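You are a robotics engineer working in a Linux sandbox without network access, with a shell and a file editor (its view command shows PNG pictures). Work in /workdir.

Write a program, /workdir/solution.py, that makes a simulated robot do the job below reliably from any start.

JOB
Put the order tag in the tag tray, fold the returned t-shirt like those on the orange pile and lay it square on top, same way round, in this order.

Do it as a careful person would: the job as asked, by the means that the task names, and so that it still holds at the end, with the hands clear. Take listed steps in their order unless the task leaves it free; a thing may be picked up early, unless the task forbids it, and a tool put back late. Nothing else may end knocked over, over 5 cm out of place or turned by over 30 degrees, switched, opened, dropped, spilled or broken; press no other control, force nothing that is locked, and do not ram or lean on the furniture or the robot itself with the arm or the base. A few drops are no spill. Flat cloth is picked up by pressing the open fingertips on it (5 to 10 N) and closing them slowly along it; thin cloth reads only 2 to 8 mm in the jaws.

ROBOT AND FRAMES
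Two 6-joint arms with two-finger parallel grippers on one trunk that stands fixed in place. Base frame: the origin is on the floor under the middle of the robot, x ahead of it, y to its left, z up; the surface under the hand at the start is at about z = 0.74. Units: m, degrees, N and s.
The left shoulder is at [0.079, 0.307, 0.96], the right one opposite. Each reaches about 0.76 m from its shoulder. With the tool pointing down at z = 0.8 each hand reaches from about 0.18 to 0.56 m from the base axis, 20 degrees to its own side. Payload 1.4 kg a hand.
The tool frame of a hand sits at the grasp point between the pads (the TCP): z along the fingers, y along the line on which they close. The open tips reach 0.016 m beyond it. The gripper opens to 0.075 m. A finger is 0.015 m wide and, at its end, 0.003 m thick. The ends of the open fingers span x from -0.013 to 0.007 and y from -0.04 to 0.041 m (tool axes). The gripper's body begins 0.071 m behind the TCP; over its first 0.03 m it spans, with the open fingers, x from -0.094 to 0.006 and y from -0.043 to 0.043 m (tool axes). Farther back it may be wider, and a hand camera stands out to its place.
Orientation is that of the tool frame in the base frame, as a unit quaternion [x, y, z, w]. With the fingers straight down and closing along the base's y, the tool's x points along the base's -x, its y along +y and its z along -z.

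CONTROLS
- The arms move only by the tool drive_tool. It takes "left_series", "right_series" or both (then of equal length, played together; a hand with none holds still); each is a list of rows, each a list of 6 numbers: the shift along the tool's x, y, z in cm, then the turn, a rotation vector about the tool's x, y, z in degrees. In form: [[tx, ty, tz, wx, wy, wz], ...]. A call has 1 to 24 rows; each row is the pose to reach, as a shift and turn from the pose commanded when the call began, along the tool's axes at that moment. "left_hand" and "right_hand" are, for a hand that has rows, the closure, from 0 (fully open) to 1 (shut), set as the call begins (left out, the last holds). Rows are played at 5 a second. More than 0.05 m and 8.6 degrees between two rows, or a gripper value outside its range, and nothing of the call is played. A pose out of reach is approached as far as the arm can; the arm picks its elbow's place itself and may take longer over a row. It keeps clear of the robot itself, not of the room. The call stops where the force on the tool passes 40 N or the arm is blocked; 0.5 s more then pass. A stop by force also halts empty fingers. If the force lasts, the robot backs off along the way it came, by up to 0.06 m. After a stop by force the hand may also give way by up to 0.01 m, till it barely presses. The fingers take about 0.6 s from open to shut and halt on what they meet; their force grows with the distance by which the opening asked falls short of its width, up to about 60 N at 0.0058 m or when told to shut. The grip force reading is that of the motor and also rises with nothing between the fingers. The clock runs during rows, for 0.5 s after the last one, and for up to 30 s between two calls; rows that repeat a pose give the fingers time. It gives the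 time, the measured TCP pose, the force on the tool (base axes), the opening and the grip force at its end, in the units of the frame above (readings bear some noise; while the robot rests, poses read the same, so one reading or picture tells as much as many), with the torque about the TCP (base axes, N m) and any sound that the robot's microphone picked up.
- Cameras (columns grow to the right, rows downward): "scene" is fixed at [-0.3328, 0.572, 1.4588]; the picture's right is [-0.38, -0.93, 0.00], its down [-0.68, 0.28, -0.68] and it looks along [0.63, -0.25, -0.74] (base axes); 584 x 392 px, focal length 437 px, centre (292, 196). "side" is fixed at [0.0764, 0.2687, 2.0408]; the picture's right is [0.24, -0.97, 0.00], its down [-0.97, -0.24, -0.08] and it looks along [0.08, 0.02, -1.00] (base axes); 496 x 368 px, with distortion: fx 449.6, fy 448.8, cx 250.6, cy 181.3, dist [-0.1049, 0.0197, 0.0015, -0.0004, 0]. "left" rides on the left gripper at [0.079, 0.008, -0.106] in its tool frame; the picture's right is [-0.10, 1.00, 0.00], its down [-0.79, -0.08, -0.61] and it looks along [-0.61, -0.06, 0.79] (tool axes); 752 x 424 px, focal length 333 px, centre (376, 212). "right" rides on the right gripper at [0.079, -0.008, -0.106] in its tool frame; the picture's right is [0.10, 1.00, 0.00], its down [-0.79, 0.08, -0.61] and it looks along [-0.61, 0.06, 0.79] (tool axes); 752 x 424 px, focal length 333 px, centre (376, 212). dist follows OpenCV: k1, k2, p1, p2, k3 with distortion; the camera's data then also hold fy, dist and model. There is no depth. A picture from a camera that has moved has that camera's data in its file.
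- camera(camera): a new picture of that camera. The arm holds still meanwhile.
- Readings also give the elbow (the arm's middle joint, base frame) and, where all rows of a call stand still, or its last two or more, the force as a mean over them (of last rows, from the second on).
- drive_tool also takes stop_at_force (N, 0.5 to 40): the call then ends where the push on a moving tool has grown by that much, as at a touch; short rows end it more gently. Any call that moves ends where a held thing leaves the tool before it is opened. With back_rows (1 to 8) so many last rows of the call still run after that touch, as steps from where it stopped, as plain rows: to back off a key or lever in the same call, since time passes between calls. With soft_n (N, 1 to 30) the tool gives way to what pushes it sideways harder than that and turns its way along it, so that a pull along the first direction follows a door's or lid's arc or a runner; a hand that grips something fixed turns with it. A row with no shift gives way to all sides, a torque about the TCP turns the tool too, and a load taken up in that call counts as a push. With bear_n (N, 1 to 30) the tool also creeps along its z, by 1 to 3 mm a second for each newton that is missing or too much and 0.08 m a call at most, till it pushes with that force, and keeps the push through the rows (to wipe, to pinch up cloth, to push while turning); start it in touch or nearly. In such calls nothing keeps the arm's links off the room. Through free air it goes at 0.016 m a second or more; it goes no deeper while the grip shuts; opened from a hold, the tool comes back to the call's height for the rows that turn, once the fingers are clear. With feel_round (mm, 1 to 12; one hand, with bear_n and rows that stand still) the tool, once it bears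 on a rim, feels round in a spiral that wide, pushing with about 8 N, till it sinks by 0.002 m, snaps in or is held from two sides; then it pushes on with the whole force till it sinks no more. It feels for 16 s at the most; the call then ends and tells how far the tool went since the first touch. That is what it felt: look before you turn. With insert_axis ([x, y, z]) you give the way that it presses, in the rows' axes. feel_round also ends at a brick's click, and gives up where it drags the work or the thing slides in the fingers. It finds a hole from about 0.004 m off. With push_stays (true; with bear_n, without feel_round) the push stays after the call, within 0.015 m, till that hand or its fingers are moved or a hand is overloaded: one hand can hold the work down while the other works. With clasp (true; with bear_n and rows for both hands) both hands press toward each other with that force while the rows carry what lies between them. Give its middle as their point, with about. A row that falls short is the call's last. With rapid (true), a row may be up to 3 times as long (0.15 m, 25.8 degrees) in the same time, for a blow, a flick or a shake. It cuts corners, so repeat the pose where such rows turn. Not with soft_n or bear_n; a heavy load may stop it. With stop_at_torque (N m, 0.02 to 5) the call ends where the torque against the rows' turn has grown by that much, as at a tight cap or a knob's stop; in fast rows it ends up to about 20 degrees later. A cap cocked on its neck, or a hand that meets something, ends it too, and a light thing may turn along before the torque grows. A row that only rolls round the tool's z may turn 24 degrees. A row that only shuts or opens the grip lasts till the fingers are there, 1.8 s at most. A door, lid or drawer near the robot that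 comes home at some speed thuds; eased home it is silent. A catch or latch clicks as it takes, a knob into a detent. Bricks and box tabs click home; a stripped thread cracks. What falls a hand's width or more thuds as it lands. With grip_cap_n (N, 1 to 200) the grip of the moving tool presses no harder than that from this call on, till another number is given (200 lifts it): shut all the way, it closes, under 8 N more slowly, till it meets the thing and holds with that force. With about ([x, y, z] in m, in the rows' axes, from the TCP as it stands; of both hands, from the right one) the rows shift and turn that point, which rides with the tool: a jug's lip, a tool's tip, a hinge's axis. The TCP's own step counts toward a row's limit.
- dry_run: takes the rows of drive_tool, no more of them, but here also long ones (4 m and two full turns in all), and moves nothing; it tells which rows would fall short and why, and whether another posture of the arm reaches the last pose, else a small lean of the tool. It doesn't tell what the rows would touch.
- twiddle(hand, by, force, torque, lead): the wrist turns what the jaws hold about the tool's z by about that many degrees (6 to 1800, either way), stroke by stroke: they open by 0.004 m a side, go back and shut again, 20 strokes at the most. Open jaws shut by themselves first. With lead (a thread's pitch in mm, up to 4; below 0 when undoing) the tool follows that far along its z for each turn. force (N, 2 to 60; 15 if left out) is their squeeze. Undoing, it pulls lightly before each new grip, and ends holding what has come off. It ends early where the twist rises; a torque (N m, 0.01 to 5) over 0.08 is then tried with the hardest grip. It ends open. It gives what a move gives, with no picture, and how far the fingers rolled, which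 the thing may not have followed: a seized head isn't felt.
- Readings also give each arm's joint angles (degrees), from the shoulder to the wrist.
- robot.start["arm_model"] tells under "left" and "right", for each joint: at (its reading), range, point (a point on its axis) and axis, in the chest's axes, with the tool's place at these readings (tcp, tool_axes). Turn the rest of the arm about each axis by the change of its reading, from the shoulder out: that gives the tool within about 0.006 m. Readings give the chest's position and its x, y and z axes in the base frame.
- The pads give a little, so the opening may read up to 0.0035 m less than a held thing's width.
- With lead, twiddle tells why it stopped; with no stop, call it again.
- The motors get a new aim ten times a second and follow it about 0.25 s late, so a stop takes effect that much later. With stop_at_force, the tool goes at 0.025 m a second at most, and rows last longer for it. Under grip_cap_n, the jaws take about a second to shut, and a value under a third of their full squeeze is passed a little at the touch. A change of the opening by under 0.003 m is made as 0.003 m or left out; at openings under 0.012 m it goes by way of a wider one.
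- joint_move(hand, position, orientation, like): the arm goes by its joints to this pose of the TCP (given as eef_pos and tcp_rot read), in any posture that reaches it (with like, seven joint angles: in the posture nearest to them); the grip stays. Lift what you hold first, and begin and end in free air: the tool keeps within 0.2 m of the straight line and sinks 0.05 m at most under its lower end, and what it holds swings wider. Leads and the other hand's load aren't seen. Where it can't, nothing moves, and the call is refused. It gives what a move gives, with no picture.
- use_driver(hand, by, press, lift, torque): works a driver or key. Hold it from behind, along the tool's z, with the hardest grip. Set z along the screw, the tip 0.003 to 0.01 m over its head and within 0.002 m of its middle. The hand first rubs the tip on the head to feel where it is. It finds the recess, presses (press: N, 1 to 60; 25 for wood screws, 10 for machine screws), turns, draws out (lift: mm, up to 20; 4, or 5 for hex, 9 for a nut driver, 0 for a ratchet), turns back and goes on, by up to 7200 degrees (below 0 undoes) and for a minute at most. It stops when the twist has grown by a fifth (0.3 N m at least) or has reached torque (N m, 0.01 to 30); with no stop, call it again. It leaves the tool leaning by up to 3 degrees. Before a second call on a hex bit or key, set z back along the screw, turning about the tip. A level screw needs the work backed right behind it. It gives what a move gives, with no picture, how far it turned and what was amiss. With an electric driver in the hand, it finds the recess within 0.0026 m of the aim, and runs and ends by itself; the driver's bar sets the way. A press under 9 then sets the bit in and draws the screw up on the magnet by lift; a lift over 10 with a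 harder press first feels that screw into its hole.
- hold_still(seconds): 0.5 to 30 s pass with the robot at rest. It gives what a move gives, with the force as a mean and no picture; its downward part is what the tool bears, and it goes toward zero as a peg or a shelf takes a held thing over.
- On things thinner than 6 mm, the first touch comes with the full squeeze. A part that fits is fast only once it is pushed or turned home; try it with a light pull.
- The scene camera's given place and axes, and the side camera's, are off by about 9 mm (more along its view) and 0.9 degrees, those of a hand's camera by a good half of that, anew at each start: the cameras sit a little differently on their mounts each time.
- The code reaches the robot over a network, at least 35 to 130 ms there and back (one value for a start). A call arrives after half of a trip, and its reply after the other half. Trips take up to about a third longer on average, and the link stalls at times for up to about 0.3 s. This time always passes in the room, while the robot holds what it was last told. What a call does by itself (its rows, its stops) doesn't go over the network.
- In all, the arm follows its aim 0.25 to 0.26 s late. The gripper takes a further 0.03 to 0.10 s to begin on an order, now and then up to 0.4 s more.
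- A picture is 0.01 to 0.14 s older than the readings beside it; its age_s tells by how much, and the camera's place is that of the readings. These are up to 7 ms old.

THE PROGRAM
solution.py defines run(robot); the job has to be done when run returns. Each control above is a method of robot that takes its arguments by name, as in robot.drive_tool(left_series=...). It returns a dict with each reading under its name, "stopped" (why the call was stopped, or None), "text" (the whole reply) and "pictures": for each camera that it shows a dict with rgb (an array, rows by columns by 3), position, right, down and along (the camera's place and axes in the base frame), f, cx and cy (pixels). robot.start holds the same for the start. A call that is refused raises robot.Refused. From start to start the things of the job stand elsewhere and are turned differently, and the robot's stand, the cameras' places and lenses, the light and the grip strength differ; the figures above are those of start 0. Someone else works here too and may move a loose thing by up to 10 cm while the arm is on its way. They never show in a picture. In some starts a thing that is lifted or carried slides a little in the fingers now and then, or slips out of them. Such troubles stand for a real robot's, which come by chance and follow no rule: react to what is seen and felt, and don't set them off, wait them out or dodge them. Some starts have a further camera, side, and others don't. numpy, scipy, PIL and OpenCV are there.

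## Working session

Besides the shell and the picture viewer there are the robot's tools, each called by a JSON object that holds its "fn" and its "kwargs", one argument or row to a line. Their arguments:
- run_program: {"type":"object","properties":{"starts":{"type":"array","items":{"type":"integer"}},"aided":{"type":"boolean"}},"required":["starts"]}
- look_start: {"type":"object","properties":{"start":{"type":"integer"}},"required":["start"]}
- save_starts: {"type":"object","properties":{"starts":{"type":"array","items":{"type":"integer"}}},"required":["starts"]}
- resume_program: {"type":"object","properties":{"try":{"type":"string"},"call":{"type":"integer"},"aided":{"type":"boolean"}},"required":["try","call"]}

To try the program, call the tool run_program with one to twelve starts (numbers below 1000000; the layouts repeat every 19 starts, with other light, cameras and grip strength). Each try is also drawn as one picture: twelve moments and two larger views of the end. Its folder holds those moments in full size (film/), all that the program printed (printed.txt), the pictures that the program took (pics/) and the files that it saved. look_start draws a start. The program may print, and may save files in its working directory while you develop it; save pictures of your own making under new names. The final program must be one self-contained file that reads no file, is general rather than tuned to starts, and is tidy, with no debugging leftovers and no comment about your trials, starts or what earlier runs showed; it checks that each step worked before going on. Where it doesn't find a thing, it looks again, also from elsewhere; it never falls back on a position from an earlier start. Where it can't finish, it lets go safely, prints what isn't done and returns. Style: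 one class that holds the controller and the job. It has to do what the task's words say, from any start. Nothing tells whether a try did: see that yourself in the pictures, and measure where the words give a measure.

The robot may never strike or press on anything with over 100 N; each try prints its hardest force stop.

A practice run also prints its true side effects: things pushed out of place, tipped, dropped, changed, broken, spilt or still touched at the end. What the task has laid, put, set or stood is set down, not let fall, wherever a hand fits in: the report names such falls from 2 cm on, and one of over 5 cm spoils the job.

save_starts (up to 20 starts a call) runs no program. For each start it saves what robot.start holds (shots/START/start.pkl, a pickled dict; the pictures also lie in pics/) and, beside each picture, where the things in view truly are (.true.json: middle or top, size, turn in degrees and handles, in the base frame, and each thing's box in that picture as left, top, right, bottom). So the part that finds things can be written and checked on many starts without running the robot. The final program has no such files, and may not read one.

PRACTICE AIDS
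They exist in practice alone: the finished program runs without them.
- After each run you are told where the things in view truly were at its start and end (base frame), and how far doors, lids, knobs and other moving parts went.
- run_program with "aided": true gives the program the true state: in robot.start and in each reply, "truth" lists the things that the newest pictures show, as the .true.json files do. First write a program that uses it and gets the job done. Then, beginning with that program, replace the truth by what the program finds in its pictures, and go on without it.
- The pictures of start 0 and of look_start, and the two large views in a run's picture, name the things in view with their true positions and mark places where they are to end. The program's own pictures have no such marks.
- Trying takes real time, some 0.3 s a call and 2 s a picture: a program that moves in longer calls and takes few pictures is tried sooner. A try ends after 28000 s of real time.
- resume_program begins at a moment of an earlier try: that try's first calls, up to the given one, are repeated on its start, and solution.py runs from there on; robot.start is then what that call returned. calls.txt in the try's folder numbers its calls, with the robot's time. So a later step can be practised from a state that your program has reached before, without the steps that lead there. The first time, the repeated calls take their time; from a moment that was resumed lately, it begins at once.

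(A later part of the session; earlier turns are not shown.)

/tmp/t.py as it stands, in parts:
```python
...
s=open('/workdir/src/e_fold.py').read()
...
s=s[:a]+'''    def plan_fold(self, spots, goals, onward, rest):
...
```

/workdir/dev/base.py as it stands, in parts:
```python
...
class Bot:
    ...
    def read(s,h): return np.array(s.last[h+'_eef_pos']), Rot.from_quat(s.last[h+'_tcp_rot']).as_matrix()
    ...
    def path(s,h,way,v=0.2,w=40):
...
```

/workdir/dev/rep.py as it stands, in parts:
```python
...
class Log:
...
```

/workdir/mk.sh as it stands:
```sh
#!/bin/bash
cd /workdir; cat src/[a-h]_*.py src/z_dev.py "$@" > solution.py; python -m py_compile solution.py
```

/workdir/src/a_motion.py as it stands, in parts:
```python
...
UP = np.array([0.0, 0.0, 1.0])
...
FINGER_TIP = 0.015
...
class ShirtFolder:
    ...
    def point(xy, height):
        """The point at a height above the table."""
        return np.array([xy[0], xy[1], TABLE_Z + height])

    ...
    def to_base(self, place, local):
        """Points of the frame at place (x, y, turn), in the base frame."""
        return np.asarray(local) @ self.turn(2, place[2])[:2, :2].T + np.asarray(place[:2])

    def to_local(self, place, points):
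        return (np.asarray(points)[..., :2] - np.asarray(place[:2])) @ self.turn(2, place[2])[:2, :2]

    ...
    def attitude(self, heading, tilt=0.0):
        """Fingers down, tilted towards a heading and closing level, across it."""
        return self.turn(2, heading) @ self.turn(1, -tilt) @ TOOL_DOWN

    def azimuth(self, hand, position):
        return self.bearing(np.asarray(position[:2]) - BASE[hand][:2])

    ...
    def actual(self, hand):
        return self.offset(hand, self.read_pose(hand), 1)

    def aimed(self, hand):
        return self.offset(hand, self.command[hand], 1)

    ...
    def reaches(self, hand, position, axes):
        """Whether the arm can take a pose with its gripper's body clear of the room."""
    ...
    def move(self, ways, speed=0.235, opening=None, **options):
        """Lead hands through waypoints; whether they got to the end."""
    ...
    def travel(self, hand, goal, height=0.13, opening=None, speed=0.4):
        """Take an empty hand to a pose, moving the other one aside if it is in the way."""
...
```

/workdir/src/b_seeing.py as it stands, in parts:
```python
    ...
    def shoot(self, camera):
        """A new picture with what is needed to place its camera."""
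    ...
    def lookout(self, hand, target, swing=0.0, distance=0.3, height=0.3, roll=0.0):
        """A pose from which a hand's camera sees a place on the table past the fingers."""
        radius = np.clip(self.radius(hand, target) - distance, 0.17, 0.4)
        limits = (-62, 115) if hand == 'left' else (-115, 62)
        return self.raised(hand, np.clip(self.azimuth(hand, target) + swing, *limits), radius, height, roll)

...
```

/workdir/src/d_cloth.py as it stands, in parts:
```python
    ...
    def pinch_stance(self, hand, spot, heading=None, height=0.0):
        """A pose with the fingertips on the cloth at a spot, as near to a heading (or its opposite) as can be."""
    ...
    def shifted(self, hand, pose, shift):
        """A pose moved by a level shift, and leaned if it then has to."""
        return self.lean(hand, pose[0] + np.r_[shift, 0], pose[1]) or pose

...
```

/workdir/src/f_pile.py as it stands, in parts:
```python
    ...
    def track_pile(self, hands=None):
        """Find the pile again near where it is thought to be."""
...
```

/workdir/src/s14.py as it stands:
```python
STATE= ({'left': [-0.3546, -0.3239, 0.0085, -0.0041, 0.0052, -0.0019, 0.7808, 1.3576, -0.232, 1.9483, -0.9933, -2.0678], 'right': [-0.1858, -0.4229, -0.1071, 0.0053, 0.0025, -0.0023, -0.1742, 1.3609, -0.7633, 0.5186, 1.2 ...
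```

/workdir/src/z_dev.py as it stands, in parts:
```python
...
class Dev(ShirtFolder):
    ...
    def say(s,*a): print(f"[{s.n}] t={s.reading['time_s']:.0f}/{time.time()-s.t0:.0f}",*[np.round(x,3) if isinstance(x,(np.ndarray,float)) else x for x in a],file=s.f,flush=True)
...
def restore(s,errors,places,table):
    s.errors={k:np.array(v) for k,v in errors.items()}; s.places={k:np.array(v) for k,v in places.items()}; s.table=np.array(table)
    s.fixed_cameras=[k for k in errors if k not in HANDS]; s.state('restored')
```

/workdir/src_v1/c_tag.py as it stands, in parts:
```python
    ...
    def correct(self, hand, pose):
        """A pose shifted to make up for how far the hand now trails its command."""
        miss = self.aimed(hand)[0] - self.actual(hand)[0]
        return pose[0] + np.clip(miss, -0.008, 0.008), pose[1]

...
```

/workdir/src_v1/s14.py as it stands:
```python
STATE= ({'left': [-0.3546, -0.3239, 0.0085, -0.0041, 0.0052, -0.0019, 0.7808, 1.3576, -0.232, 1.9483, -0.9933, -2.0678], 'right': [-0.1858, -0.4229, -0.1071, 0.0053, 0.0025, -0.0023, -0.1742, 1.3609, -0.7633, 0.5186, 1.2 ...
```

View /workdir/tmp/m.png

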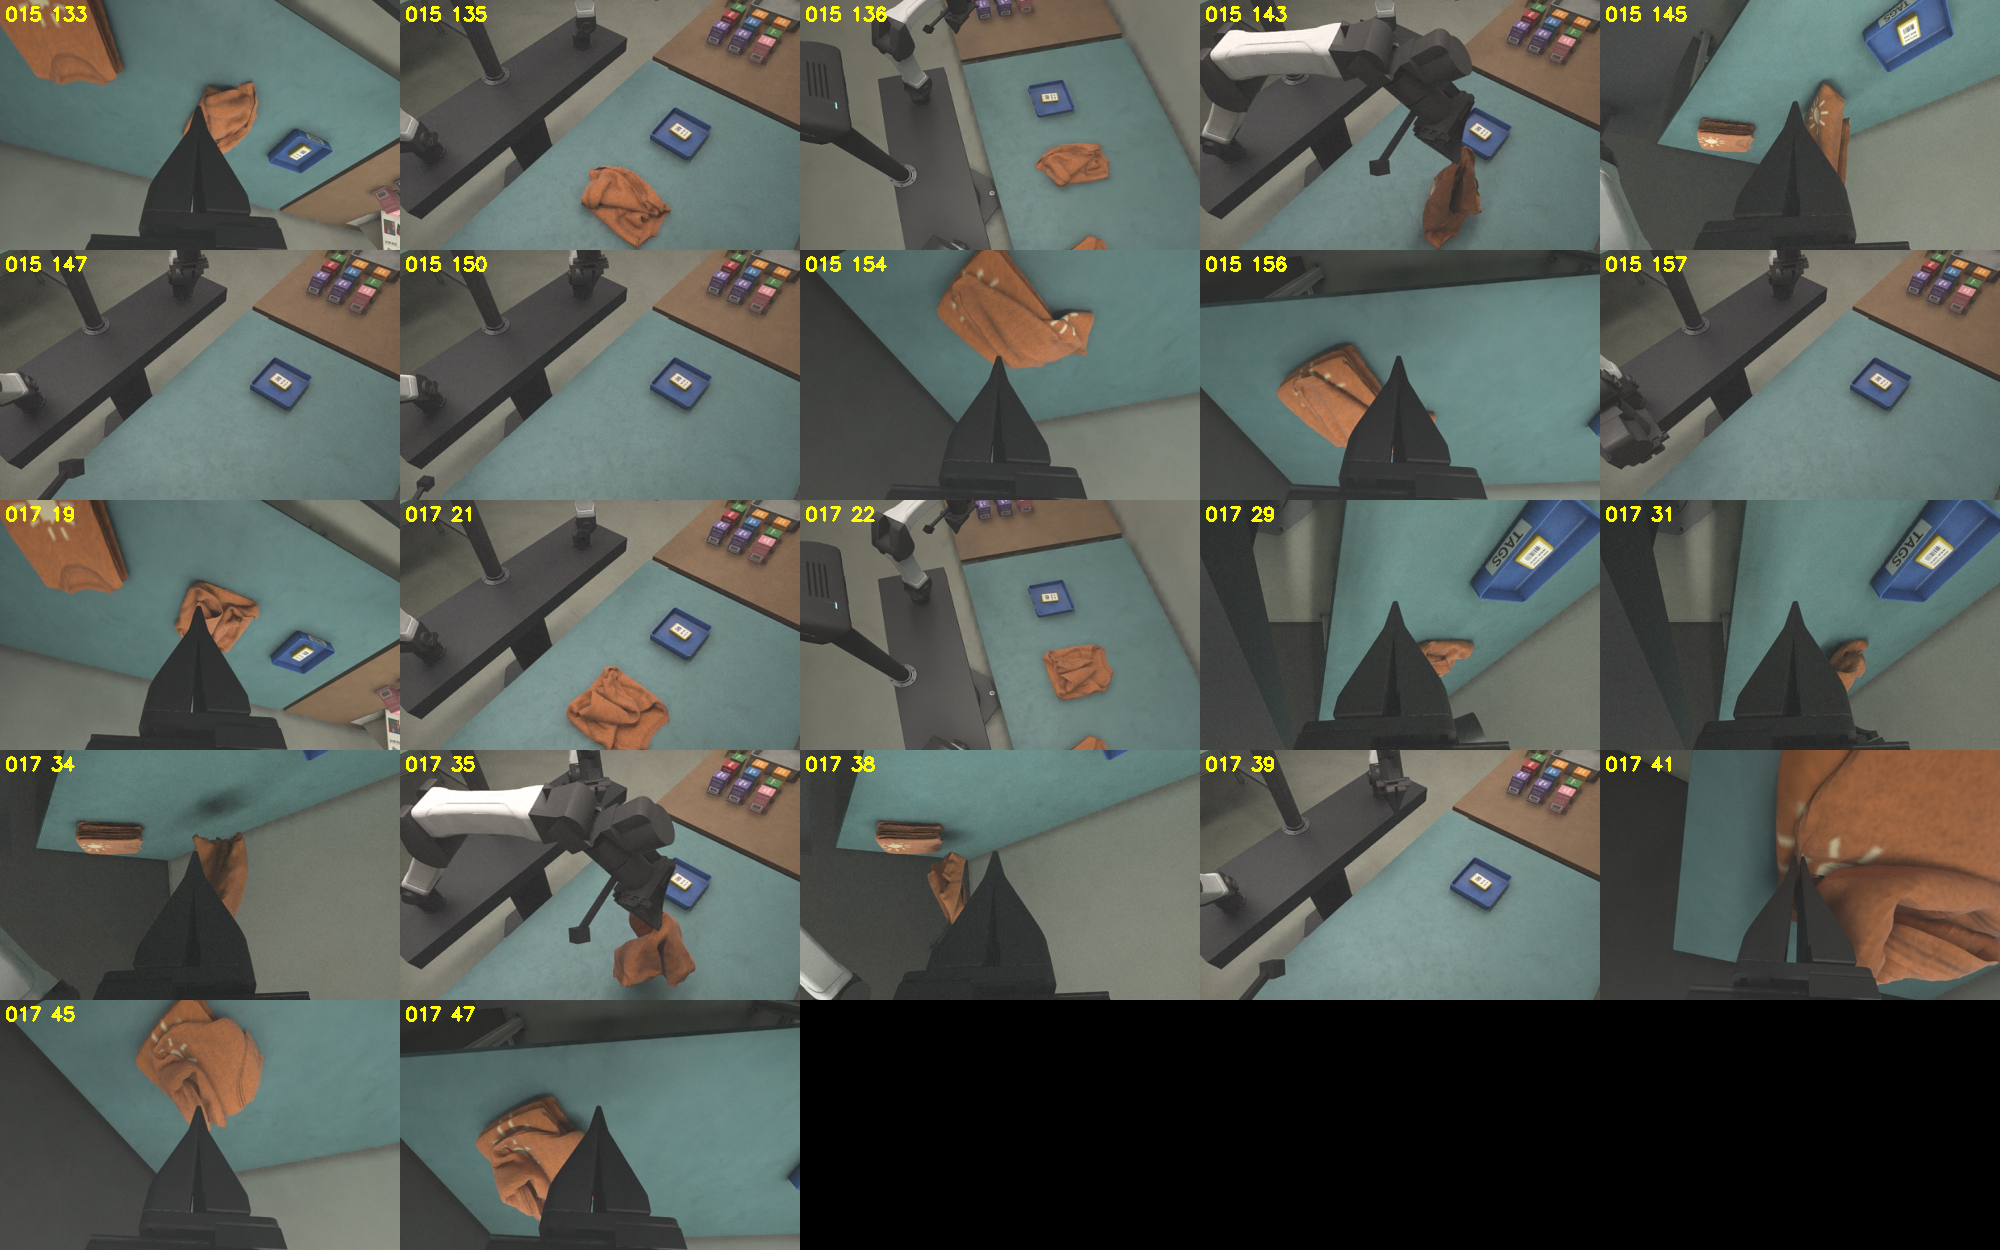

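```bash
cd /workdir && cat > src/x9.py <<'E'
def tp(s):
    T=sorted([t for t in s.lastreply.get('truth') or [] if t['name'].startswith('folded')],key=lambda t:-t['centre'][2]); return np.array([(*t['centre'][:2],t['yaw']+90) for t in T]).round(3).tolist()
def look(s):
    s.track_pile(); s.say('pile',s.places['pile'],tp(s))
def main(s):
    restore(s,*STATE); look(s); h='right'
    for N,op,d in((3,0.06,(0.04,0)),(10,0.06,(-0.04,0)),(25,0.06,(0.04,0)),(10,0.0,(-0.04,0))):
        pl=s.places['pile']; P=s.pinch_stance(h,pl[:2],None,0.062)
        s.travel(h,s.shifted(h,(P[0]+0.04*UP,P[1]),(0,0)),0.15,op); s.move({h:[(P[0]+0.006*UP,P[1])]},0.1)
        s.holding[h]=True; s.move({h:[s.aimed(h)]*4},bear_n=N); a=s.actual(h)[0]; F0=s.reading['right_wrist_force']
        s.move({h:[s.shifted(h,s.aimed(h),d)]},0.04,bear_n=N); s.say(N,op,d,'moved',s.actual(h)[0]-a,F0,s.reading['right_wrist_force'])
        s.move({h:[(s.actual(h)[0]+0.005*UP,P[1]),(s.actual(h)[0]+0.06*UP,P[1])]},0.1); s.holding[h]=False; look(s)
E
./mk.sh src/s14.py src/x9.py
```

```text
(no output)
```

{"fn": "resume_program", "kwargs": {
  "try": "022_start14",
  "call": 208,
  "aided": true
}}

```text
start 14: the program ran to its end; ended at 343 s after 40 calls; force stops 0; side effects: none; picture: runs/025_start14/film.png
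truly, at the start (base frame, m): order tag middle [0.307, 0.264, 0.749], turned -46.0 degrees; tray top [0.52, 0.24, 0.744], turned -90.0 degrees; returned t-shirt middle [0.52, -0.15, 0.762], its own corners (two of the hem, then the upper outer ends) [[0.465, -0.158, 0.743], [0.525, -0.146, 0.742], [0.533, -0.219, 0.741], [0.51, -0.027, 0.741]], the middle of its top edge [0.574, -0.13, 0.742], 22% lying open; tag tray middle [0.52, 0.24, 0.757], turned -90.0 degrees; folded orange t-shirt middle [0.431, -0.463, 0.792], turned -66.0 degrees; folded orange t-shirt middle [0.437, -0.473, 0.771], turned -65.0 degrees; folded orange t-shirt middle [0.44, -0.463, 0.75], turned -68.0 degrees
truly, at the end (base frame, m): order tag middle [0.518, 0.245, 0.753], turned -96.0 degrees; tray top [0.52, 0.24, 0.744], turned -90.0 degrees; returned t-shirt middle [0.434, -0.014, 0.745], its own corners (two of the hem, then the upper outer ends) [[0.66, -0.153, 0.751], [0.661, 0.14, 0.747], [0.306, 0.147, 0.741], [0.355, -0.195, 0.741]], the middle of its top edge [0.231, -0.011, 0.742], 90% lying open; folded orange t-shirt middle [0.407, -0.468, 0.792], turned -67.0 degrees; folded orange t-shirt middle [0.419, -0.476, 0.771], turned -66.0 degrees; folded orange t-shirt middle [0.422, -0.466, 0.75], turned -69.0 degrees; ear plug box middle [0.38, 0.773, 0.783], turned -88.0 degrees
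```

```bash
cd /workdir && cat runs/025_start14/trace.txt | cut -c1-250
```

```text
[4] t=297/3 pile [ 0.417 -0.462 22.02 ] [[0.431, -0.463, 24.0], [0.437, -0.473, 25.0], [0.44, -0.463, 22.0]]
[8] t=303/7 3 0.06 (0.04, 0) moved [ 0.04  -0.001 -0.007] [-0.2, -0.6, 0.8] [-2.8, 0.4, -0.3]
[13] t=308/11 pile [ 0.417 -0.463 21.955] [[0.431, -0.463, 24.0], [0.437, -0.473, 25.0], [0.44, -0.463, 22.0]]
[17] t=314/17 10 0.06 (-0.04, 0) moved [-0.02  -0.004 -0.004] [0.2, 0.3, 1.5] [5.4, 0.2, 11.7]
[22] t=320/22 pile [ 0.403 -0.466 20.945] [[0.417, -0.467, 23.0], [0.429, -0.474, 24.0], [0.432, -0.465, 21.0]]
[26] t=326/28 25 0.06 (0.04, 0) moved [ 0.005  0.002 -0.001] [1.3, 0.9, 10.4] [-6.3, -4.7, 20.2]
[31] t=331/34 pile [ 0.403 -0.466 20.756] [[0.417, -0.467, 23.0], [0.429, -0.475, 24.0], [0.432, -0.465, 21.0]]
[35] t=337/40 10 0.0 (-0.04, 0) moved [-0.015 -0.002 -0.002] [-0.9, 1.6, 3.7] [6.8, 0.0, 12.5]
[40] t=342/46 pile [ 0.393 -0.467 20.823] [[0.407, -0.468, 23.0], [0.419, -0.476, 24.0], [0.422, -0.466, 21.0]]
[40] t=342/46 end
```

```bash
cd /workdir && cat > src/x9.py <<'E'
def tp(s):
    T=sorted([t for t in s.lastreply.get('truth') or [] if t['name'].startswith('folded')],key=lambda t:-t['centre'][2]); 
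    T=[(*t['centre'][:2],t['yaw']+90) for t in T]; return np.round(T[0],3), [np.round(np.r_[1000*s.to_local(T[0],t[:2]),t[2]-T[0][2]]).tolist() for t in T[1:]]
def look(s):
    s.track_pile(); s.say('pile',s.places['pile'],*tp(s))
def drag(s,h,goal,N,op,loc,speed):
    pl=s.places['pile']; places=np.linspace(pl,goal,5); az=s.azimuth(h,places[2])
    for tilt,hd in sorted(itertools.product(range(-20,41,4),range(-40,41,20)),key=lambda o:abs(o[0])+.1*abs(o[1])):
        W=[]
        for q in places:
            A=s.attitude(az+hd+q[2]-places[2][2],tilt); W.append((s.point(s.to_base(q,loc),0.06)-FINGER_TIP*A[:,2],A))
        if all(s.reaches(h,w[0]+r*UP,w[1]) for w in W for r in(-0.01,0.04)): break
    else: s.say('no'); return
    P=W[0]; s.travel(h,s.shifted(h,(P[0]+0.04*UP,P[1]),(0,0)),0.15,op); s.move({h:[(P[0]+0.014*UP,P[1])]},0.1); s.move({h:[s.correct(h,(P[0]+0.003*UP,P[1]))]},0.1)
    s.holding[h]=True; s.move({h:[s.aimed(h)]*10},bear_n=N); a=s.actual(h)[0]; F0=s.reading['right_wrist_force']; off=s.aimed(h)[0]-P[0]
    s.move({h:[(w[0]+off,w[1]) for w in W[1:]]},speed,bear_n=N); rem=(W[-1][0]-P[0]-(s.actual(h)[0]-a))[:2]; F1=s.reading['right_wrist_force']
    s.move({h:[s.shifted(h,s.aimed(h),rem)]},speed,bear_n=N); rem2=(W[-1][0]-P[0]-(s.actual(h)[0]-a))[:2]
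    s.move({h:[s.shifted(h,s.aimed(h),(s.actual(h)[0]-s.aimed(h)[0])[:2])]},speed,bear_n=N)
    s.say(N,op,'tilt',tilt,hd,'goal',goal,'rem',rem*1000,rem2*1000,'z',(a-P[0])[2]*1000,F0,F1,s.reading['right_wrist_force'])
    s.move({h:[(s.actual(h)[0]+0.005*UP,s.aimed(h)[1]),(s.actual(h)[0]+0.05*UP,s.aimed(h)[1])]},0.1); s.holding[h]=False; s.places['pile']=np.array(goal); look(s)
def main(s):
    restore(s,*STATE); look(s); h='right'
    for goal,N,op,loc,v in(((0.58,-0.6,22),8,0.06,(-0.03,0),0.06),((0.5,-0.37,22),12,0.06,(-0.03,0),0.06),((0.55,-0.6,0),8,0.075,(0,0),0.06),((0.45,-0.38,20),5,0.075,(0,0),0.1),((0.5,-0.6,20),8,0.0,(-0.07,0),0.06),((0.5,-0.4,20),8,0.075,(-0.07,0),0.06)):
        drag(s,h,np.array(goal,float),N,op,loc,v)
E
./mk.sh src/s14.py src/x9.py
```

```text
(no output)
```

{"fn": "resume_program", "kwargs": {
  "try": "022_start14",
  "call": 208,
  "aided": true
}}

```text
start 14: the program ran to its end; ended at 406 s after 76 calls; force stops 0; side effects: rn pile was pushed out of place; rn pile was pushed out of place; picture: runs/026_start14/film.png
truly, at the start (base frame, m): order tag middle [0.307, 0.264, 0.749], turned -46.0 degrees; tray top [0.52, 0.24, 0.744], turned -90.0 degrees; returned t-shirt middle [0.52, -0.15, 0.762], its own corners (two of the hem, then the upper outer ends) [[0.465, -0.158, 0.743], [0.525, -0.146, 0.742], [0.533, -0.219, 0.741], [0.51, -0.027, 0.741]], the middle of its top edge [0.574, -0.13, 0.742], 22% lying open; tag tray middle [0.52, 0.24, 0.757], turned -90.0 degrees; folded orange t-shirt middle [0.431, -0.463, 0.792], turned -66.0 degrees; folded orange t-shirt middle [0.437, -0.473, 0.771], turned -65.0 degrees; folded orange t-shirt middle [0.44, -0.463, 0.75], turned -68.0 degrees
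truly, at the end (base frame, m): order tag middle [0.518, 0.245, 0.753], turned -96.0 degrees; tray top [0.52, 0.24, 0.744], turned -90.0 degrees; returned t-shirt middle [0.434, -0.014, 0.745], its own corners (two of the hem, then the upper outer ends) [[0.66, -0.153, 0.751], [0.661, 0.14, 0.747], [0.306, 0.147, 0.741], [0.355, -0.195, 0.741]], the middle of its top edge [0.231, -0.011, 0.742], 90% lying open; folded orange t-shirt middle [0.49, -0.479, 0.772], turned -108.0 degrees; folded orange t-shirt middle [0.5, -0.456, 0.75], turned -111.0 degrees; ear plug box middle [0.38, 0.773, 0.783], turned -88.0 degrees
```

```bash
cd /workdir && cat runs/026_start14/trace.txt | cut -c1-250
```

```text
[4] t=297/3 pile [ 0.417 -0.462 22.02 ] [ 0.431 -0.463 24.   ] [[1.0, -12.0, 1.0], [8.0, -4.0, -2.0]]
[11] t=310/19 8 0.06 tilt 28 0 goal [ 0.58 -0.6  22.  ] rem [-9.182  4.463] [-0.154 -0.332] z -4.878 [-3.5, 2.6, 6.4] [-3.6, 2.7, 0.2] [3.5, -2.8, -0.8]
[16] t=316/24 pile [ 0.482 -0.53  46.096] [ 0.497 -0.532 45.   ] [[-3.0, 64.0, -9.0], [5.0, 71.0, -13.0]]
[23] t=329/38 12 0.06 tilt 0 20 goal [ 0.5  -0.37 22.  ] rem [10.423 18.966] [ 3.012 -1.603] z -11.593 [-1.4, 1.4, 11.5] [-2.8, -6.7, 12.4] [3.1, -3.6, 13.2]
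[28] t=334/43 pile [ 0.492 -0.375 26.704] [ 0.509 -0.379 25.   ] [[4.0, 67.0, -9.0], [12.0, 77.0, -12.0]]
[35] t=347/59 8 0.075 tilt 28 0 goal [ 0.55 -0.6   0.  ] rem [-6.805 -3.538] [-5.037  1.358] z -7.059 [-5.1, 1.0, 6.4] [-3.4, 3.2, 3.0] [-4.8, 2.6, 3.6]
[40] t=352/65 pile [  0.517  -0.522 -41.351] [ 0.573 -0.608 -1.   ] [[-13.0, 102.0, -3.0], [-9.0, 118.0, -6.0]]
[47] t=363/78 5 0.075 tilt 12 0 goal [ 0.45 -0.38 20.  ] rem [-15.147  23.379] [-5.261 -0.127] z -4.29 [-2.6, 2.9, 3.1] [-0.2, -3.1, 9.5] [-3.0, 2.2, 12.7]
[52] t=368/84 pile [  0.514  -0.417 -23.08 ] [  0.489  -0.54  -32.   ] [[-13.0, 107.0, -6.0], [-7.0, 130.0, -9.0]]
[59] t=381/100 8 0.0 tilt 4 40 goal [ 0.5 -0.6 20. ] rem [  4.215 -11.744] [ 2.847 -2.461] z -24.917 [-1.2, 0.3, 9.5] [-1.9, 6.1, 8.1] [2.5, -1.0, 8.8]
[64] t=387/107 pile [ 0.5   -0.571 13.386] [ 0.565 -0.697  8.   ] [[-18.0, 116.0, 2.0], [-15.0, 139.0, -1.0]]
[71] t=400/121 8 0.075 tilt 0 40 goal [ 0.5 -0.4 20. ] rem [ 2.84  14.793] [ 1.135 -0.79 ] z -25.099 [-1.7, 0.7, 6.6] [0.9, -4.2, 10.6] [1.4, -1.0, 9.3]
[76] t=405/126 pile [  0.466  -0.452 -11.826] [  0.49   -0.479 -18.   ] [[2.0, 25.0, -3.0]]
[76] t=405/126 end
```

```bash
cd /workdir && python - <<'E'
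import sys; sys.path.insert(0,'dev'); from sub import sub
s=open('src/x9.py').read()
s=s[:s.index('def main')]+'''def main(s):
    restore(s,*STATE); look(s); h='right'
    for goal,N,op,loc,v in(((0.58,-0.6,22),20,0.075,(-0.04,0),0.06),((0.5,-0.37,22),20,0.075,(-0.04,0),0.06),((0.55,-0.6,0),15,0.075,(-0.04,0),0.06),((0.45,-0.38,20),15,0.075,(-0.04,0),0.06),((0.5,-0.6,20),20,0.075,(-0.07,0),0.06),((0.5,-0.4,20),20,0.075,(-0.07,0),0.06),((0.43,-0.46,22),20,0.075,(0,0),0.06)):
        drag(s,h,np.array(goal,float),N,op,loc,v)
'''
s=s.replace("*tp(s))\n","*tp(s)); s.places['pile']=tp(s)[0]-[0.015,0,2]\n")
open('src/x9.py','w').write(s)
E
./mk.sh src/s14.py src/x9.py
```

```text
(no output)
```

{"fn": "resume_program", "kwargs": {
  "try": "022_start14",
  "call": 208,
  "aided": true
}}

```text
start 14: the program ran to its end; ended at 378 s after 60 calls; force stops 0; side effects: rn pile was pushed out of place; rn pile was pushed out of place; rn pile was pushed out of place; picture: runs/027_start14/film.png
truly, at the start (base frame, m): order tag middle [0.307, 0.264, 0.749], turned -46.0 degrees; tray top [0.52, 0.24, 0.744], turned -90.0 degrees; returned t-shirt middle [0.52, -0.15, 0.762], its own corners (two of the hem, then the upper outer ends) [[0.465, -0.158, 0.743], [0.525, -0.146, 0.742], [0.533, -0.219, 0.741], [0.51, -0.027, 0.741]], the middle of its top edge [0.574, -0.13, 0.742], 22% lying open; tag tray middle [0.52, 0.24, 0.757], turned -90.0 degrees; folded orange t-shirt middle [0.431, -0.463, 0.792], turned -66.0 degrees; folded orange t-shirt middle [0.437, -0.473, 0.771], turned -65.0 degrees; folded orange t-shirt middle [0.44, -0.463, 0.75], turned -68.0 degrees
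truly, at the end (base frame, m): order tag middle [0.518, 0.245, 0.753], turned -96.0 degrees; tray top [0.52, 0.24, 0.744], turned -90.0 degrees; returned t-shirt middle [0.433, -0.014, 0.745], its own corners (two of the hem, then the upper outer ends) [[0.659, -0.158, 0.746], [0.661, 0.14, 0.747], [0.306, 0.147, 0.741], [0.355, -0.195, 0.741]], the middle of its top edge [0.231, -0.011, 0.742], 89% lying open; folded orange t-shirt middle [0.443, -0.281, 0.75], turned -64.0 degrees; folded orange t-shirt middle [0.479, -0.385, 0.762], turned -70.0 degrees; ear plug box middle [0.38, 0.773, 0.783], turned -88.0 degrees
```

```bash
cd /workdir && cat runs/027_start14/trace.txt | cut -c1-250
```

```text
[4] t=297/3 pile [ 0.417 -0.462 22.02 ] [ 0.431 -0.463 24.   ] [[1.0, -12.0, 1.0], [8.0, -4.0, -2.0]]
[11] t=310/19 20 0.075 tilt 28 0 goal [ 0.58 -0.6  22.  ] rem [-16.76    5.258] [-12.196   7.213] z -8.088 [-6.9, 5.3, 19.0] [-2.8, 2.0, 1.4] [-0.4, 0.6, 3.0]
[16] t=316/24 pile [  0.49   -0.521 -28.471] [ 0.538 -0.545 49.   ] [[-10.0, 96.0, -12.0], [-1.0, 102.0, -16.0]]
[23] t=331/44 20 0.075 tilt 12 -20 goal [ 0.5  -0.37 22.  ] rem [-44.095  55.205] [-18.801   3.44 ] z -14.628 [-3.7, -0.1, 19.1] [1.3, -9.5, 23.8] [-2.3, -1.5, 27.3]
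[28] t=336/50 pile [ 0.462 -0.318 31.302] [ 0.553 -0.389 42.   ] [[-9.0, 95.0, -13.0], [-2.0, 104.0, -16.0]]
[35] t=348/67 15 0.075 tilt 20 0 goal [ 0.55 -0.6   0.  ] rem [-15.923   6.188] [-10.451   6.131] z -11.362 [-5.0, 0.0, 13.7] [-1.1, -0.1, 0.2] [-4.6, 2.1, 5.6]
[40] t=354/72 pile [ 0.568 -0.578  2.907] [ 0.518 -0.415 20.   ] [[1.0, 107.0, 6.0], [21.0, -192.0, 6.0]]
[47] t=365/89 15 0.075 tilt 0 0 goal [ 0.45 -0.38 20.  ] rem [-38.493  18.515] [-5.016 -4.521] z -27.069 [1.2, -0.7, 15.4] [5.5, -6.7, 18.5] [0.7, -2.7, 13.3]
[60] t=378/100 Traceback (most recent call last):
  File "solution.py", line 1523, in run
    try: main(s)
         ~~~~^^^
  File "solution.py", line 1553, in main
    drag(s,h,np.array(goal,float),N,op,loc,v)
    ~~~~^^^^^^^^^^^^^^^^^^^^^^^^^^^^^^^^^^^^^
  File "solution.py", line 1549, in drag
    s.move({h:[(s.actual(h)[0]+0.005*UP,s.aimed(h)[1]),(s.actual(h)[0]+0.05*UP,s.aimed(h)[1])]},0.1); s.holding[h]=False; s.places['pile']=np.array(goal); look(s)
                                                                                                                                                           ~~~~^^^
  File "solution.py", line 1534, in look
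    s.track_pile(); s.say('pile',s.places['pile'],*tp(s)); s.places['pile']=tp(s)[0]-[0.015,0,2]
    ~~~~~~~~~~~~^^
  File "solution.py", line 1292, in track_pile
    raise RuntimeError('the pile is not to be seen')
RuntimeError: the pile is not to be seen

[60] t=378/100 end
```

```bash
cd /workdir/dev && python - <<'E'
from rep import *
L=Log('/workdir/runs/027_start14',-1)
for n in list(range(5,13))+list(range(17,25)):
    e=L.by[n]
    if e[1]!='drive_tool': continue
    r=e[3]; print(n,{k:(len(v) if 'series' in k else v) for k,v in e[2].items()},round(r['time_s'],1),'cmd',e[4]['right'][0],'read',np.array(r['right_eef_pos']),r['right_wrist_force'],'q',r['right_joint angles'][:6])
E
sed -n 218,222p ../runs/027_start14/calls.txt | cut -c1-600
```

```text
5 {'rapid': True, 'right_series': 5, 'right_hand': 0.0} 299.2 cmd [ 0.371 -0.476  0.858] read [ 0.372 -0.473  0.86 ] [-0.3, -0.8, 0.6] q [-28.7, 8.9, 0.0, 125.7, 16.1, 90.5]
6 {'right_series': 2} 300.3 cmd [ 0.372 -0.476  0.832] read [ 0.372 -0.474  0.834] [0.3, 0.5, 0.8] q [-29.0, 12.5, 0.0, 128.3, 10.0, 90.5]
7 {'right_series': 1} 301.1 cmd [ 0.372 -0.478  0.82 ] read [ 0.372 -0.476  0.822] [-0.5, 1.2, 0.6] q [-29.3, 14.6, 0.0, 129.2, 7.0, 90.5]
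8 {'bear_n': 20, 'right_series': 10} 303.7 cmd [ 0.372 -0.478  0.82 ] read [ 0.374 -0.48   0.81 ] [-6.9, 5.3, 19.0] q [-29.3, 17.7, 0.0, 128.0, 6.3, 90.8]
9 {'bear_n': 20, 'right_series': 20} 308.4 cmd [ 0.544 -0.619  0.811] read [ 0.557 -0.623  0.795] [-2.8, 2.0, 1.4] q [-33.3, 66.6, 0.0, 46.2, 37.4, 88.0]
10 {'bear_n': 20, 'right_series': 2} 309.4 cmd [ 0.537 -0.62   0.789] read [ 0.553 -0.625  0.789] [2.5, -1.0, 4.0] q [-33.7, 63.5, 0.0, 54.3, 30.6, 87.8]
11 {'bear_n': 20, 'right_series': 1} 310.5 cmd [ 0.553 -0.625  0.778] read [ 0.562 -0.628  0.784] [-0.4, 0.6, 3.0] q [-33.4, 71.4, 0.0, 39.2, 40.2, 88.2]
12 {'right_series': 4} 311.9 cmd [ 0.561 -0.625  0.824] read [ 0.563 -0.623  0.827] [-0.4, -0.3, 1.0] q [-33.0, 78.1, 0.0, 15.1, 59.4, 87.8]
17 {'rapid': True, 'right_series': 5, 'right_hand': 0.0} 317.8 cmd [ 0.493 -0.575  0.863] read [ 0.492 -0.572  0.865] [-4.3, 1.7, -1.3] q [-31.7, 58.0, 0.0, 43.9, 64.2, 90.5]
18 {'right_series': 2} 318.9 cmd [ 0.494 -0.575  0.837] read [ 0.493 -0.573  0.839] [1.0, -0.5, 0.5] q [-31.7, 59.0, 0.0, 47.7, 59.8, 90.5]
19 {'right_series': 1} 319.7 cmd [ 0.494 -0.577  0.824] read [ 0.493 -0.575  0.826] [-1.5, 1.4, 0.1] q [-31.9, 60.3, 0.0, 48.3, 58.2, 90.4]
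20 {'bear_n': 20, 'right_series': 10} 322.3 cmd [ 0.494 -0.577  0.825] read [ 0.496 -0.574  0.808] [-3.7, -0.1, 19.1] q [-32.1, 63.2, 0.0, 46.7, 57.8, 89.2]
21 {'bear_n': 20, 'right_series': 19} 326.9 cmd [ 0.466 -0.389  0.802] read [ 0.508 -0.439  0.804] [1.3, -9.5, 23.8] q [-13.7, 39.8, 0.0, 93.3, 24.4, 108.8]
22 {'bear_n': 20, 'right_series': 6} 328.7 cmd [ 0.424 -0.337  0.783] read [ 0.482 -0.387  0.801] [5.9, -9.1, 27.2] q [-6.9, 31.7, 0.0, 109.3, 14.0, 111.9]
23 {'bear_n': 20, 'right_series': 7} 330.7 cmd [ 0.483 -0.387  0.779] read [ 0.491 -0.396  0.805] [-2.3, -1.5, 27.3] q [-11.6, 40.5, 0.0, 89.6, 36.2, 101.8]
24 {'right_series': 5} 332.4 cmd [ 0.49  -0.396  0.855] read [ 0.492 -0.397  0.846] [0.6, 0.8, -0.4] q [-12.8, 39.8, 0.0, 80.6, 48.7, 98.9]
218 309.4 s drive_tool
219 310.5 s drive_tool
220 311.9 s drive_tool
221 314.1 s drive_tool
222 314.2 s camera
```

```bash
cd /workdir && cat > src/x9.py <<'E'
def tp(s):
    T=sorted([t for t in s.lastreply.get('truth') or [] if t['name'].startswith('folded')],key=lambda t:-t['centre'][2]); 
    T=[(*t['centre'][:2],t['yaw']+90) for t in T]; return np.round(T[0],3), [np.round(np.r_[1000*s.to_local(T[0],t[:2]),t[2]-T[0][2]]).tolist() for t in T[1:]]
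def drag(s,h,shift,N,tilt,loc,op=0.075):
    s.shoot('left'); pl=tp(s)[0]-[0.015,0,2]; s.places['pile']=pl; a=s.to_base(pl,loc); A=s.attitude(s.azimuth(h,a+np.array(shift)/2),tilt)
    P=(s.point(a,0.06)-FINGER_TIP*A[:,2],A); s.travel(h,s.shifted(h,(P[0]+0.04*UP,A),(0,0)),0.15,op); s.move({h:[(P[0]+0.014*UP,A)]},0.1); s.move({h:[s.correct(h,(P[0]+0.003*UP,A))]},0.1)
    s.holding[h]=True; s.keep_track=lambda *a:True
    for _ in range(6):
        F=s.reading['right_wrist_force'][2]
        if F>N-2: break
        s.move({h:[(s.aimed(h)[0]-min(0.008,(N-F)/1200)*UP,A)]},0.05)
    a0=s.actual(h)[0]; s.say('--',shift,N,tilt,'depth',(a0-s.aimed(h)[0])*1000,s.reading['right_wrist_force'])
    for k in range(4):
        s.move({h:[(s.aimed(h)[0]+np.r_[shift,0]/4,A)]},0.06); F=s.reading['right_wrist_force']; s.shoot('left'); s.say(np.round((s.actual(h)[0]-a0)*1000),F,*tp(s))
    s.move({h:[(np.r_[s.actual(h)[0][:2],s.aimed(h)[0][2]],A)]},0.06)
    s.move({h:[(s.actual(h)[0]+0.005*UP,A),(s.actual(h)[0]+0.05*UP,A)]},0.1); s.holding[h]=False
def main(s):
    restore(s,*STATE); h='right'; s.travel('left',s.lookout('left',np.array([0.45,-0.5]),14,0.55,0.2)); 
    drag(s,h,(0,-0.12),16,0,(0,0)); drag(s,h,(0,0.12),16,0,(0,0)); drag(s,h,(0.1,-0.04),16,12,(-0.02,0)); drag(s,h,(-0.1,0.04),16,12,(-0.02,0)); drag(s,h,(0.1,-0.04),16,28,(-0.02,0)); drag(s,h,(-0.1,0.04),16,28,(-0.02,0))
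E
./mk.sh src/s14.py src/x9.py
```

```text
(no output)
```

{"fn": "resume_program", "kwargs": {
  "try": "022_start14",
  "call": 208,
  "aided": true
}}

```text
start 14: the program ran to its end; ended at 387 s after 106 calls; force stops 1, the hardest at 41 N; side effects: none; picture: runs/028_start14/film.png
truly, at the start (base frame, m): order tag middle [0.307, 0.264, 0.749], turned -46.0 degrees; tray top [0.52, 0.24, 0.744], turned -90.0 degrees; returned t-shirt middle [0.52, -0.15, 0.762], its own corners (two of the hem, then the upper outer ends) [[0.465, -0.158, 0.743], [0.525, -0.146, 0.742], [0.533, -0.219, 0.741], [0.51, -0.027, 0.741]], the middle of its top edge [0.574, -0.13, 0.742], 22% lying open; tag tray middle [0.52, 0.24, 0.757], turned -90.0 degrees; folded orange t-shirt middle [0.431, -0.463, 0.792], turned -66.0 degrees; folded orange t-shirt middle [0.437, -0.473, 0.771], turned -65.0 degrees; folded orange t-shirt middle [0.44, -0.463, 0.75], turned -68.0 degrees
truly, at the end (base frame, m): order tag middle [0.518, 0.245, 0.753], turned -96.0 degrees; tray top [0.52, 0.24, 0.744], turned -90.0 degrees; returned t-shirt middle [0.434, -0.014, 0.745], its own corners (two of the hem, then the upper outer ends) [[0.66, -0.153, 0.751], [0.661, 0.14, 0.747], [0.306, 0.147, 0.741], [0.355, -0.195, 0.741]], the middle of its top edge [0.231, -0.011, 0.742], 90% lying open; folded orange t-shirt middle [0.385, -0.446, 0.792], turned -62.0 degrees; folded orange t-shirt middle [0.425, -0.466, 0.75], turned -67.0 degrees; tag tray middle [0.52, 0.24, 0.757], turned -90.0 degrees
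```

```bash
cd /workdir && cat runs/028_start14/trace.txt | cut -c1-200
```

```text
[8] t=302/7 -- (0, -0.12) 16 0 depth [-1.449  1.51   8.694] [1.6, -0.7, 15.6]
[10] t=304/10 [-0. -7.  2.] [1.2, 8.0, 15.4] [ 0.431 -0.464 24.   ] [[2.0, -11.0, 1.0], [9.0, -3.0, -2.0]]
[12] t=305/12 [ -6. -37.   3.] [-0.7, 5.8, 6.9] [ 0.424 -0.495 24.   ] [[2.0, -11.0, 2.0], [9.0, -3.0, -1.0]]
[14] t=307/14 [ -8. -67.   3.] [-1.2, 6.3, 10.5] [ 0.422 -0.524 25.   ] [[2.0, -11.0, 1.0], [7.0, -3.0, -2.0]]
[16] t=308/17 [ -8. -97.   3.] [-2.1, 7.6, 10.1] [ 0.421 -0.554 25.   ] [[2.0, -11.0, 1.0], [8.0, -4.0, -1.0]]
[26] t=317/27 -- (0, 0.12) 16 0 depth [-0.983  1.432 10.409] [0.6, 1.1, 15.1]
[28] t=318/29 [1. 8. 1.] [-1.3, -8.8, 20.5] [ 0.421 -0.554 25.   ] [[2.0, -11.0, 1.0], [8.0, -4.0, -1.0]]
[30] t=320/32 [ 4. 36.  1.] [-0.7, -8.6, 21.5] [ 0.424 -0.526 25.   ] [[3.0, -11.0, 1.0], [8.0, -4.0, -1.0]]
[32] t=322/35 [ 6. 67.  1.] [0.1, -9.7, 21.7] [ 0.428 -0.496 25.   ] [[2.0, -11.0, 2.0], [7.0, -4.0, -1.0]]
[34] t=323/37 [ 8. 92.  1.] [-0.7, -10.1, 25.1] [ 0.43  -0.472 25.   ] [[2.0, -11.0, 2.0], [8.0, -5.0, -1.0]]
[43] t=332/46 -- (0.1, -0.04) 16 12 depth [-0.613  1.583  8.572] [-0.9, 2.2, 18.8]
[45] t=334/49 [ 4.  1. -0.] [-7.1, 2.7, 18.1] [ 0.43  -0.472 25.   ] [[2.0, -11.0, 2.0], [8.0, -5.0, -1.0]]
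[47] t=335/51 [ 7.  0. -0.] [-10.1, 1.7, 16.1] [ 0.43  -0.472 25.   ] [[2.0, -11.0, 2.0], [8.0, -5.0, -1.0]]
[49] t=336/54 [ 43. -15.  -1.] [-8.5, 3.4, 15.8] [ 0.468 -0.488 25.   ] [[2.0, -11.0, 2.0], [7.0, -3.0, -1.0]]
[51] t=338/57 [ 76. -28.  -0.] [-7.2, 3.0, 11.7] [ 0.502 -0.502 25.   ] [[2.0, -11.0, 1.0], [8.0, -4.0, -1.0]]
[61] t=347/68 -- (-0.1, 0.04) 16 12 depth [-0.895  1.965 11.85 ] [-0.5, 1.2, 17.7]
[63] t=348/71 [-4.  1. -0.] [2.7, 1.3, 17.5] [ 0.502 -0.502 25.   ] [[2.0, -11.0, 1.0], [8.0, -4.0, -1.0]]
[65] t=350/73 [-12.   3.   1.] [6.3, -0.3, 12.3] [ 0.497 -0.502 25.   ] [[2.0, -11.0, 1.0], [8.0, -4.0, -2.0]]
[67] t=351/76 [-37.  11.   1.] [5.8, -1.2, 11.8] [ 0.473 -0.495 24.   ] [[2.0, -11.0, 1.0], [9.0, -3.0, -1.0]]
[69] t=353/78 [-59.  20.   1.] [6.5, -2.6, 11.7] [ 0.452 -0.487 24.   ] [[2.0, -11.0, 1.0], [9.0, -3.0, -2.0]]
[77] t=361/88 -- (0.1, -0.04) 16 28 depth [0.489 1.835 6.805] [-6.3, 3.0, 15.4]
[79] t=362/90 [ 3.  0. -3.] [-13.0, 6.8, 30.4] [ 0.452 -0.487 24.   ] [[2.0, -11.0, 1.0], [9.0, -3.0, -2.0]]
[81] t=364/93 [ 5. -0. -6.] [-17.8, 5.3, 34.0] [ 0.453 -0.487 24.   ] [[1.0, -10.0, 1.0], [8.0, -2.0, -2.0]]
[82] t=365/95 STOP stopped in row 3 (right hand): the force on the tool passed its limit at 41 N (the readings are from after the stop); the commanded pose is now the measured one
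[83] t=365/96 [ 7. -1.  0.] [-0.8, 0.5, 15.7] [ 0.456 -0.488 24.   ] [[1.0, -10.0, 1.0], [8.0, -2.0, -2.0]]
[85] t=367/98 [10. -1. -2.] [-8.2, 0.1, 26.6] [ 0.456 -0.488 24.   ] [[1.0, -10.0, 1.0], [8.0, -2.0, -2.0]]
[96] t=380/109 -- (-0.1, 0.04) 16 28 depth [-68.724  34.038  31.621] [-2.4, -0.5, 17.3]
[98] t=381/112 [-12.   4.   4.] [3.3, -0.8, 3.5] [ 0.414 -0.463 25.   ] [[3.0, -13.0, 1.0], [9.0, -7.0, -2.0]]
[100] t=382/114 [-47.  18.   8.] [1.2, -0.8, 1.5] [ 0.385 -0.446 27.   ] [[20.0, -43.0, -1.0], [27.0, -36.0, -4.0]]
[102] t=384/116 [-74.  28.  14.] [1.3, 0.0, 0.0] [ 0.385 -0.446 28.   ] [[19.0, -43.0, -2.0], [26.0, -36.0, -5.0]]
[104] t=385/117 [-99.  36.  21.] [1.5, -0.6, 0.7] [ 0.385 -0.446 28.   ] [[19.0, -43.0, -2.0], [26.0, -36.0, -5.0]]
[106] t=387/119 end
```

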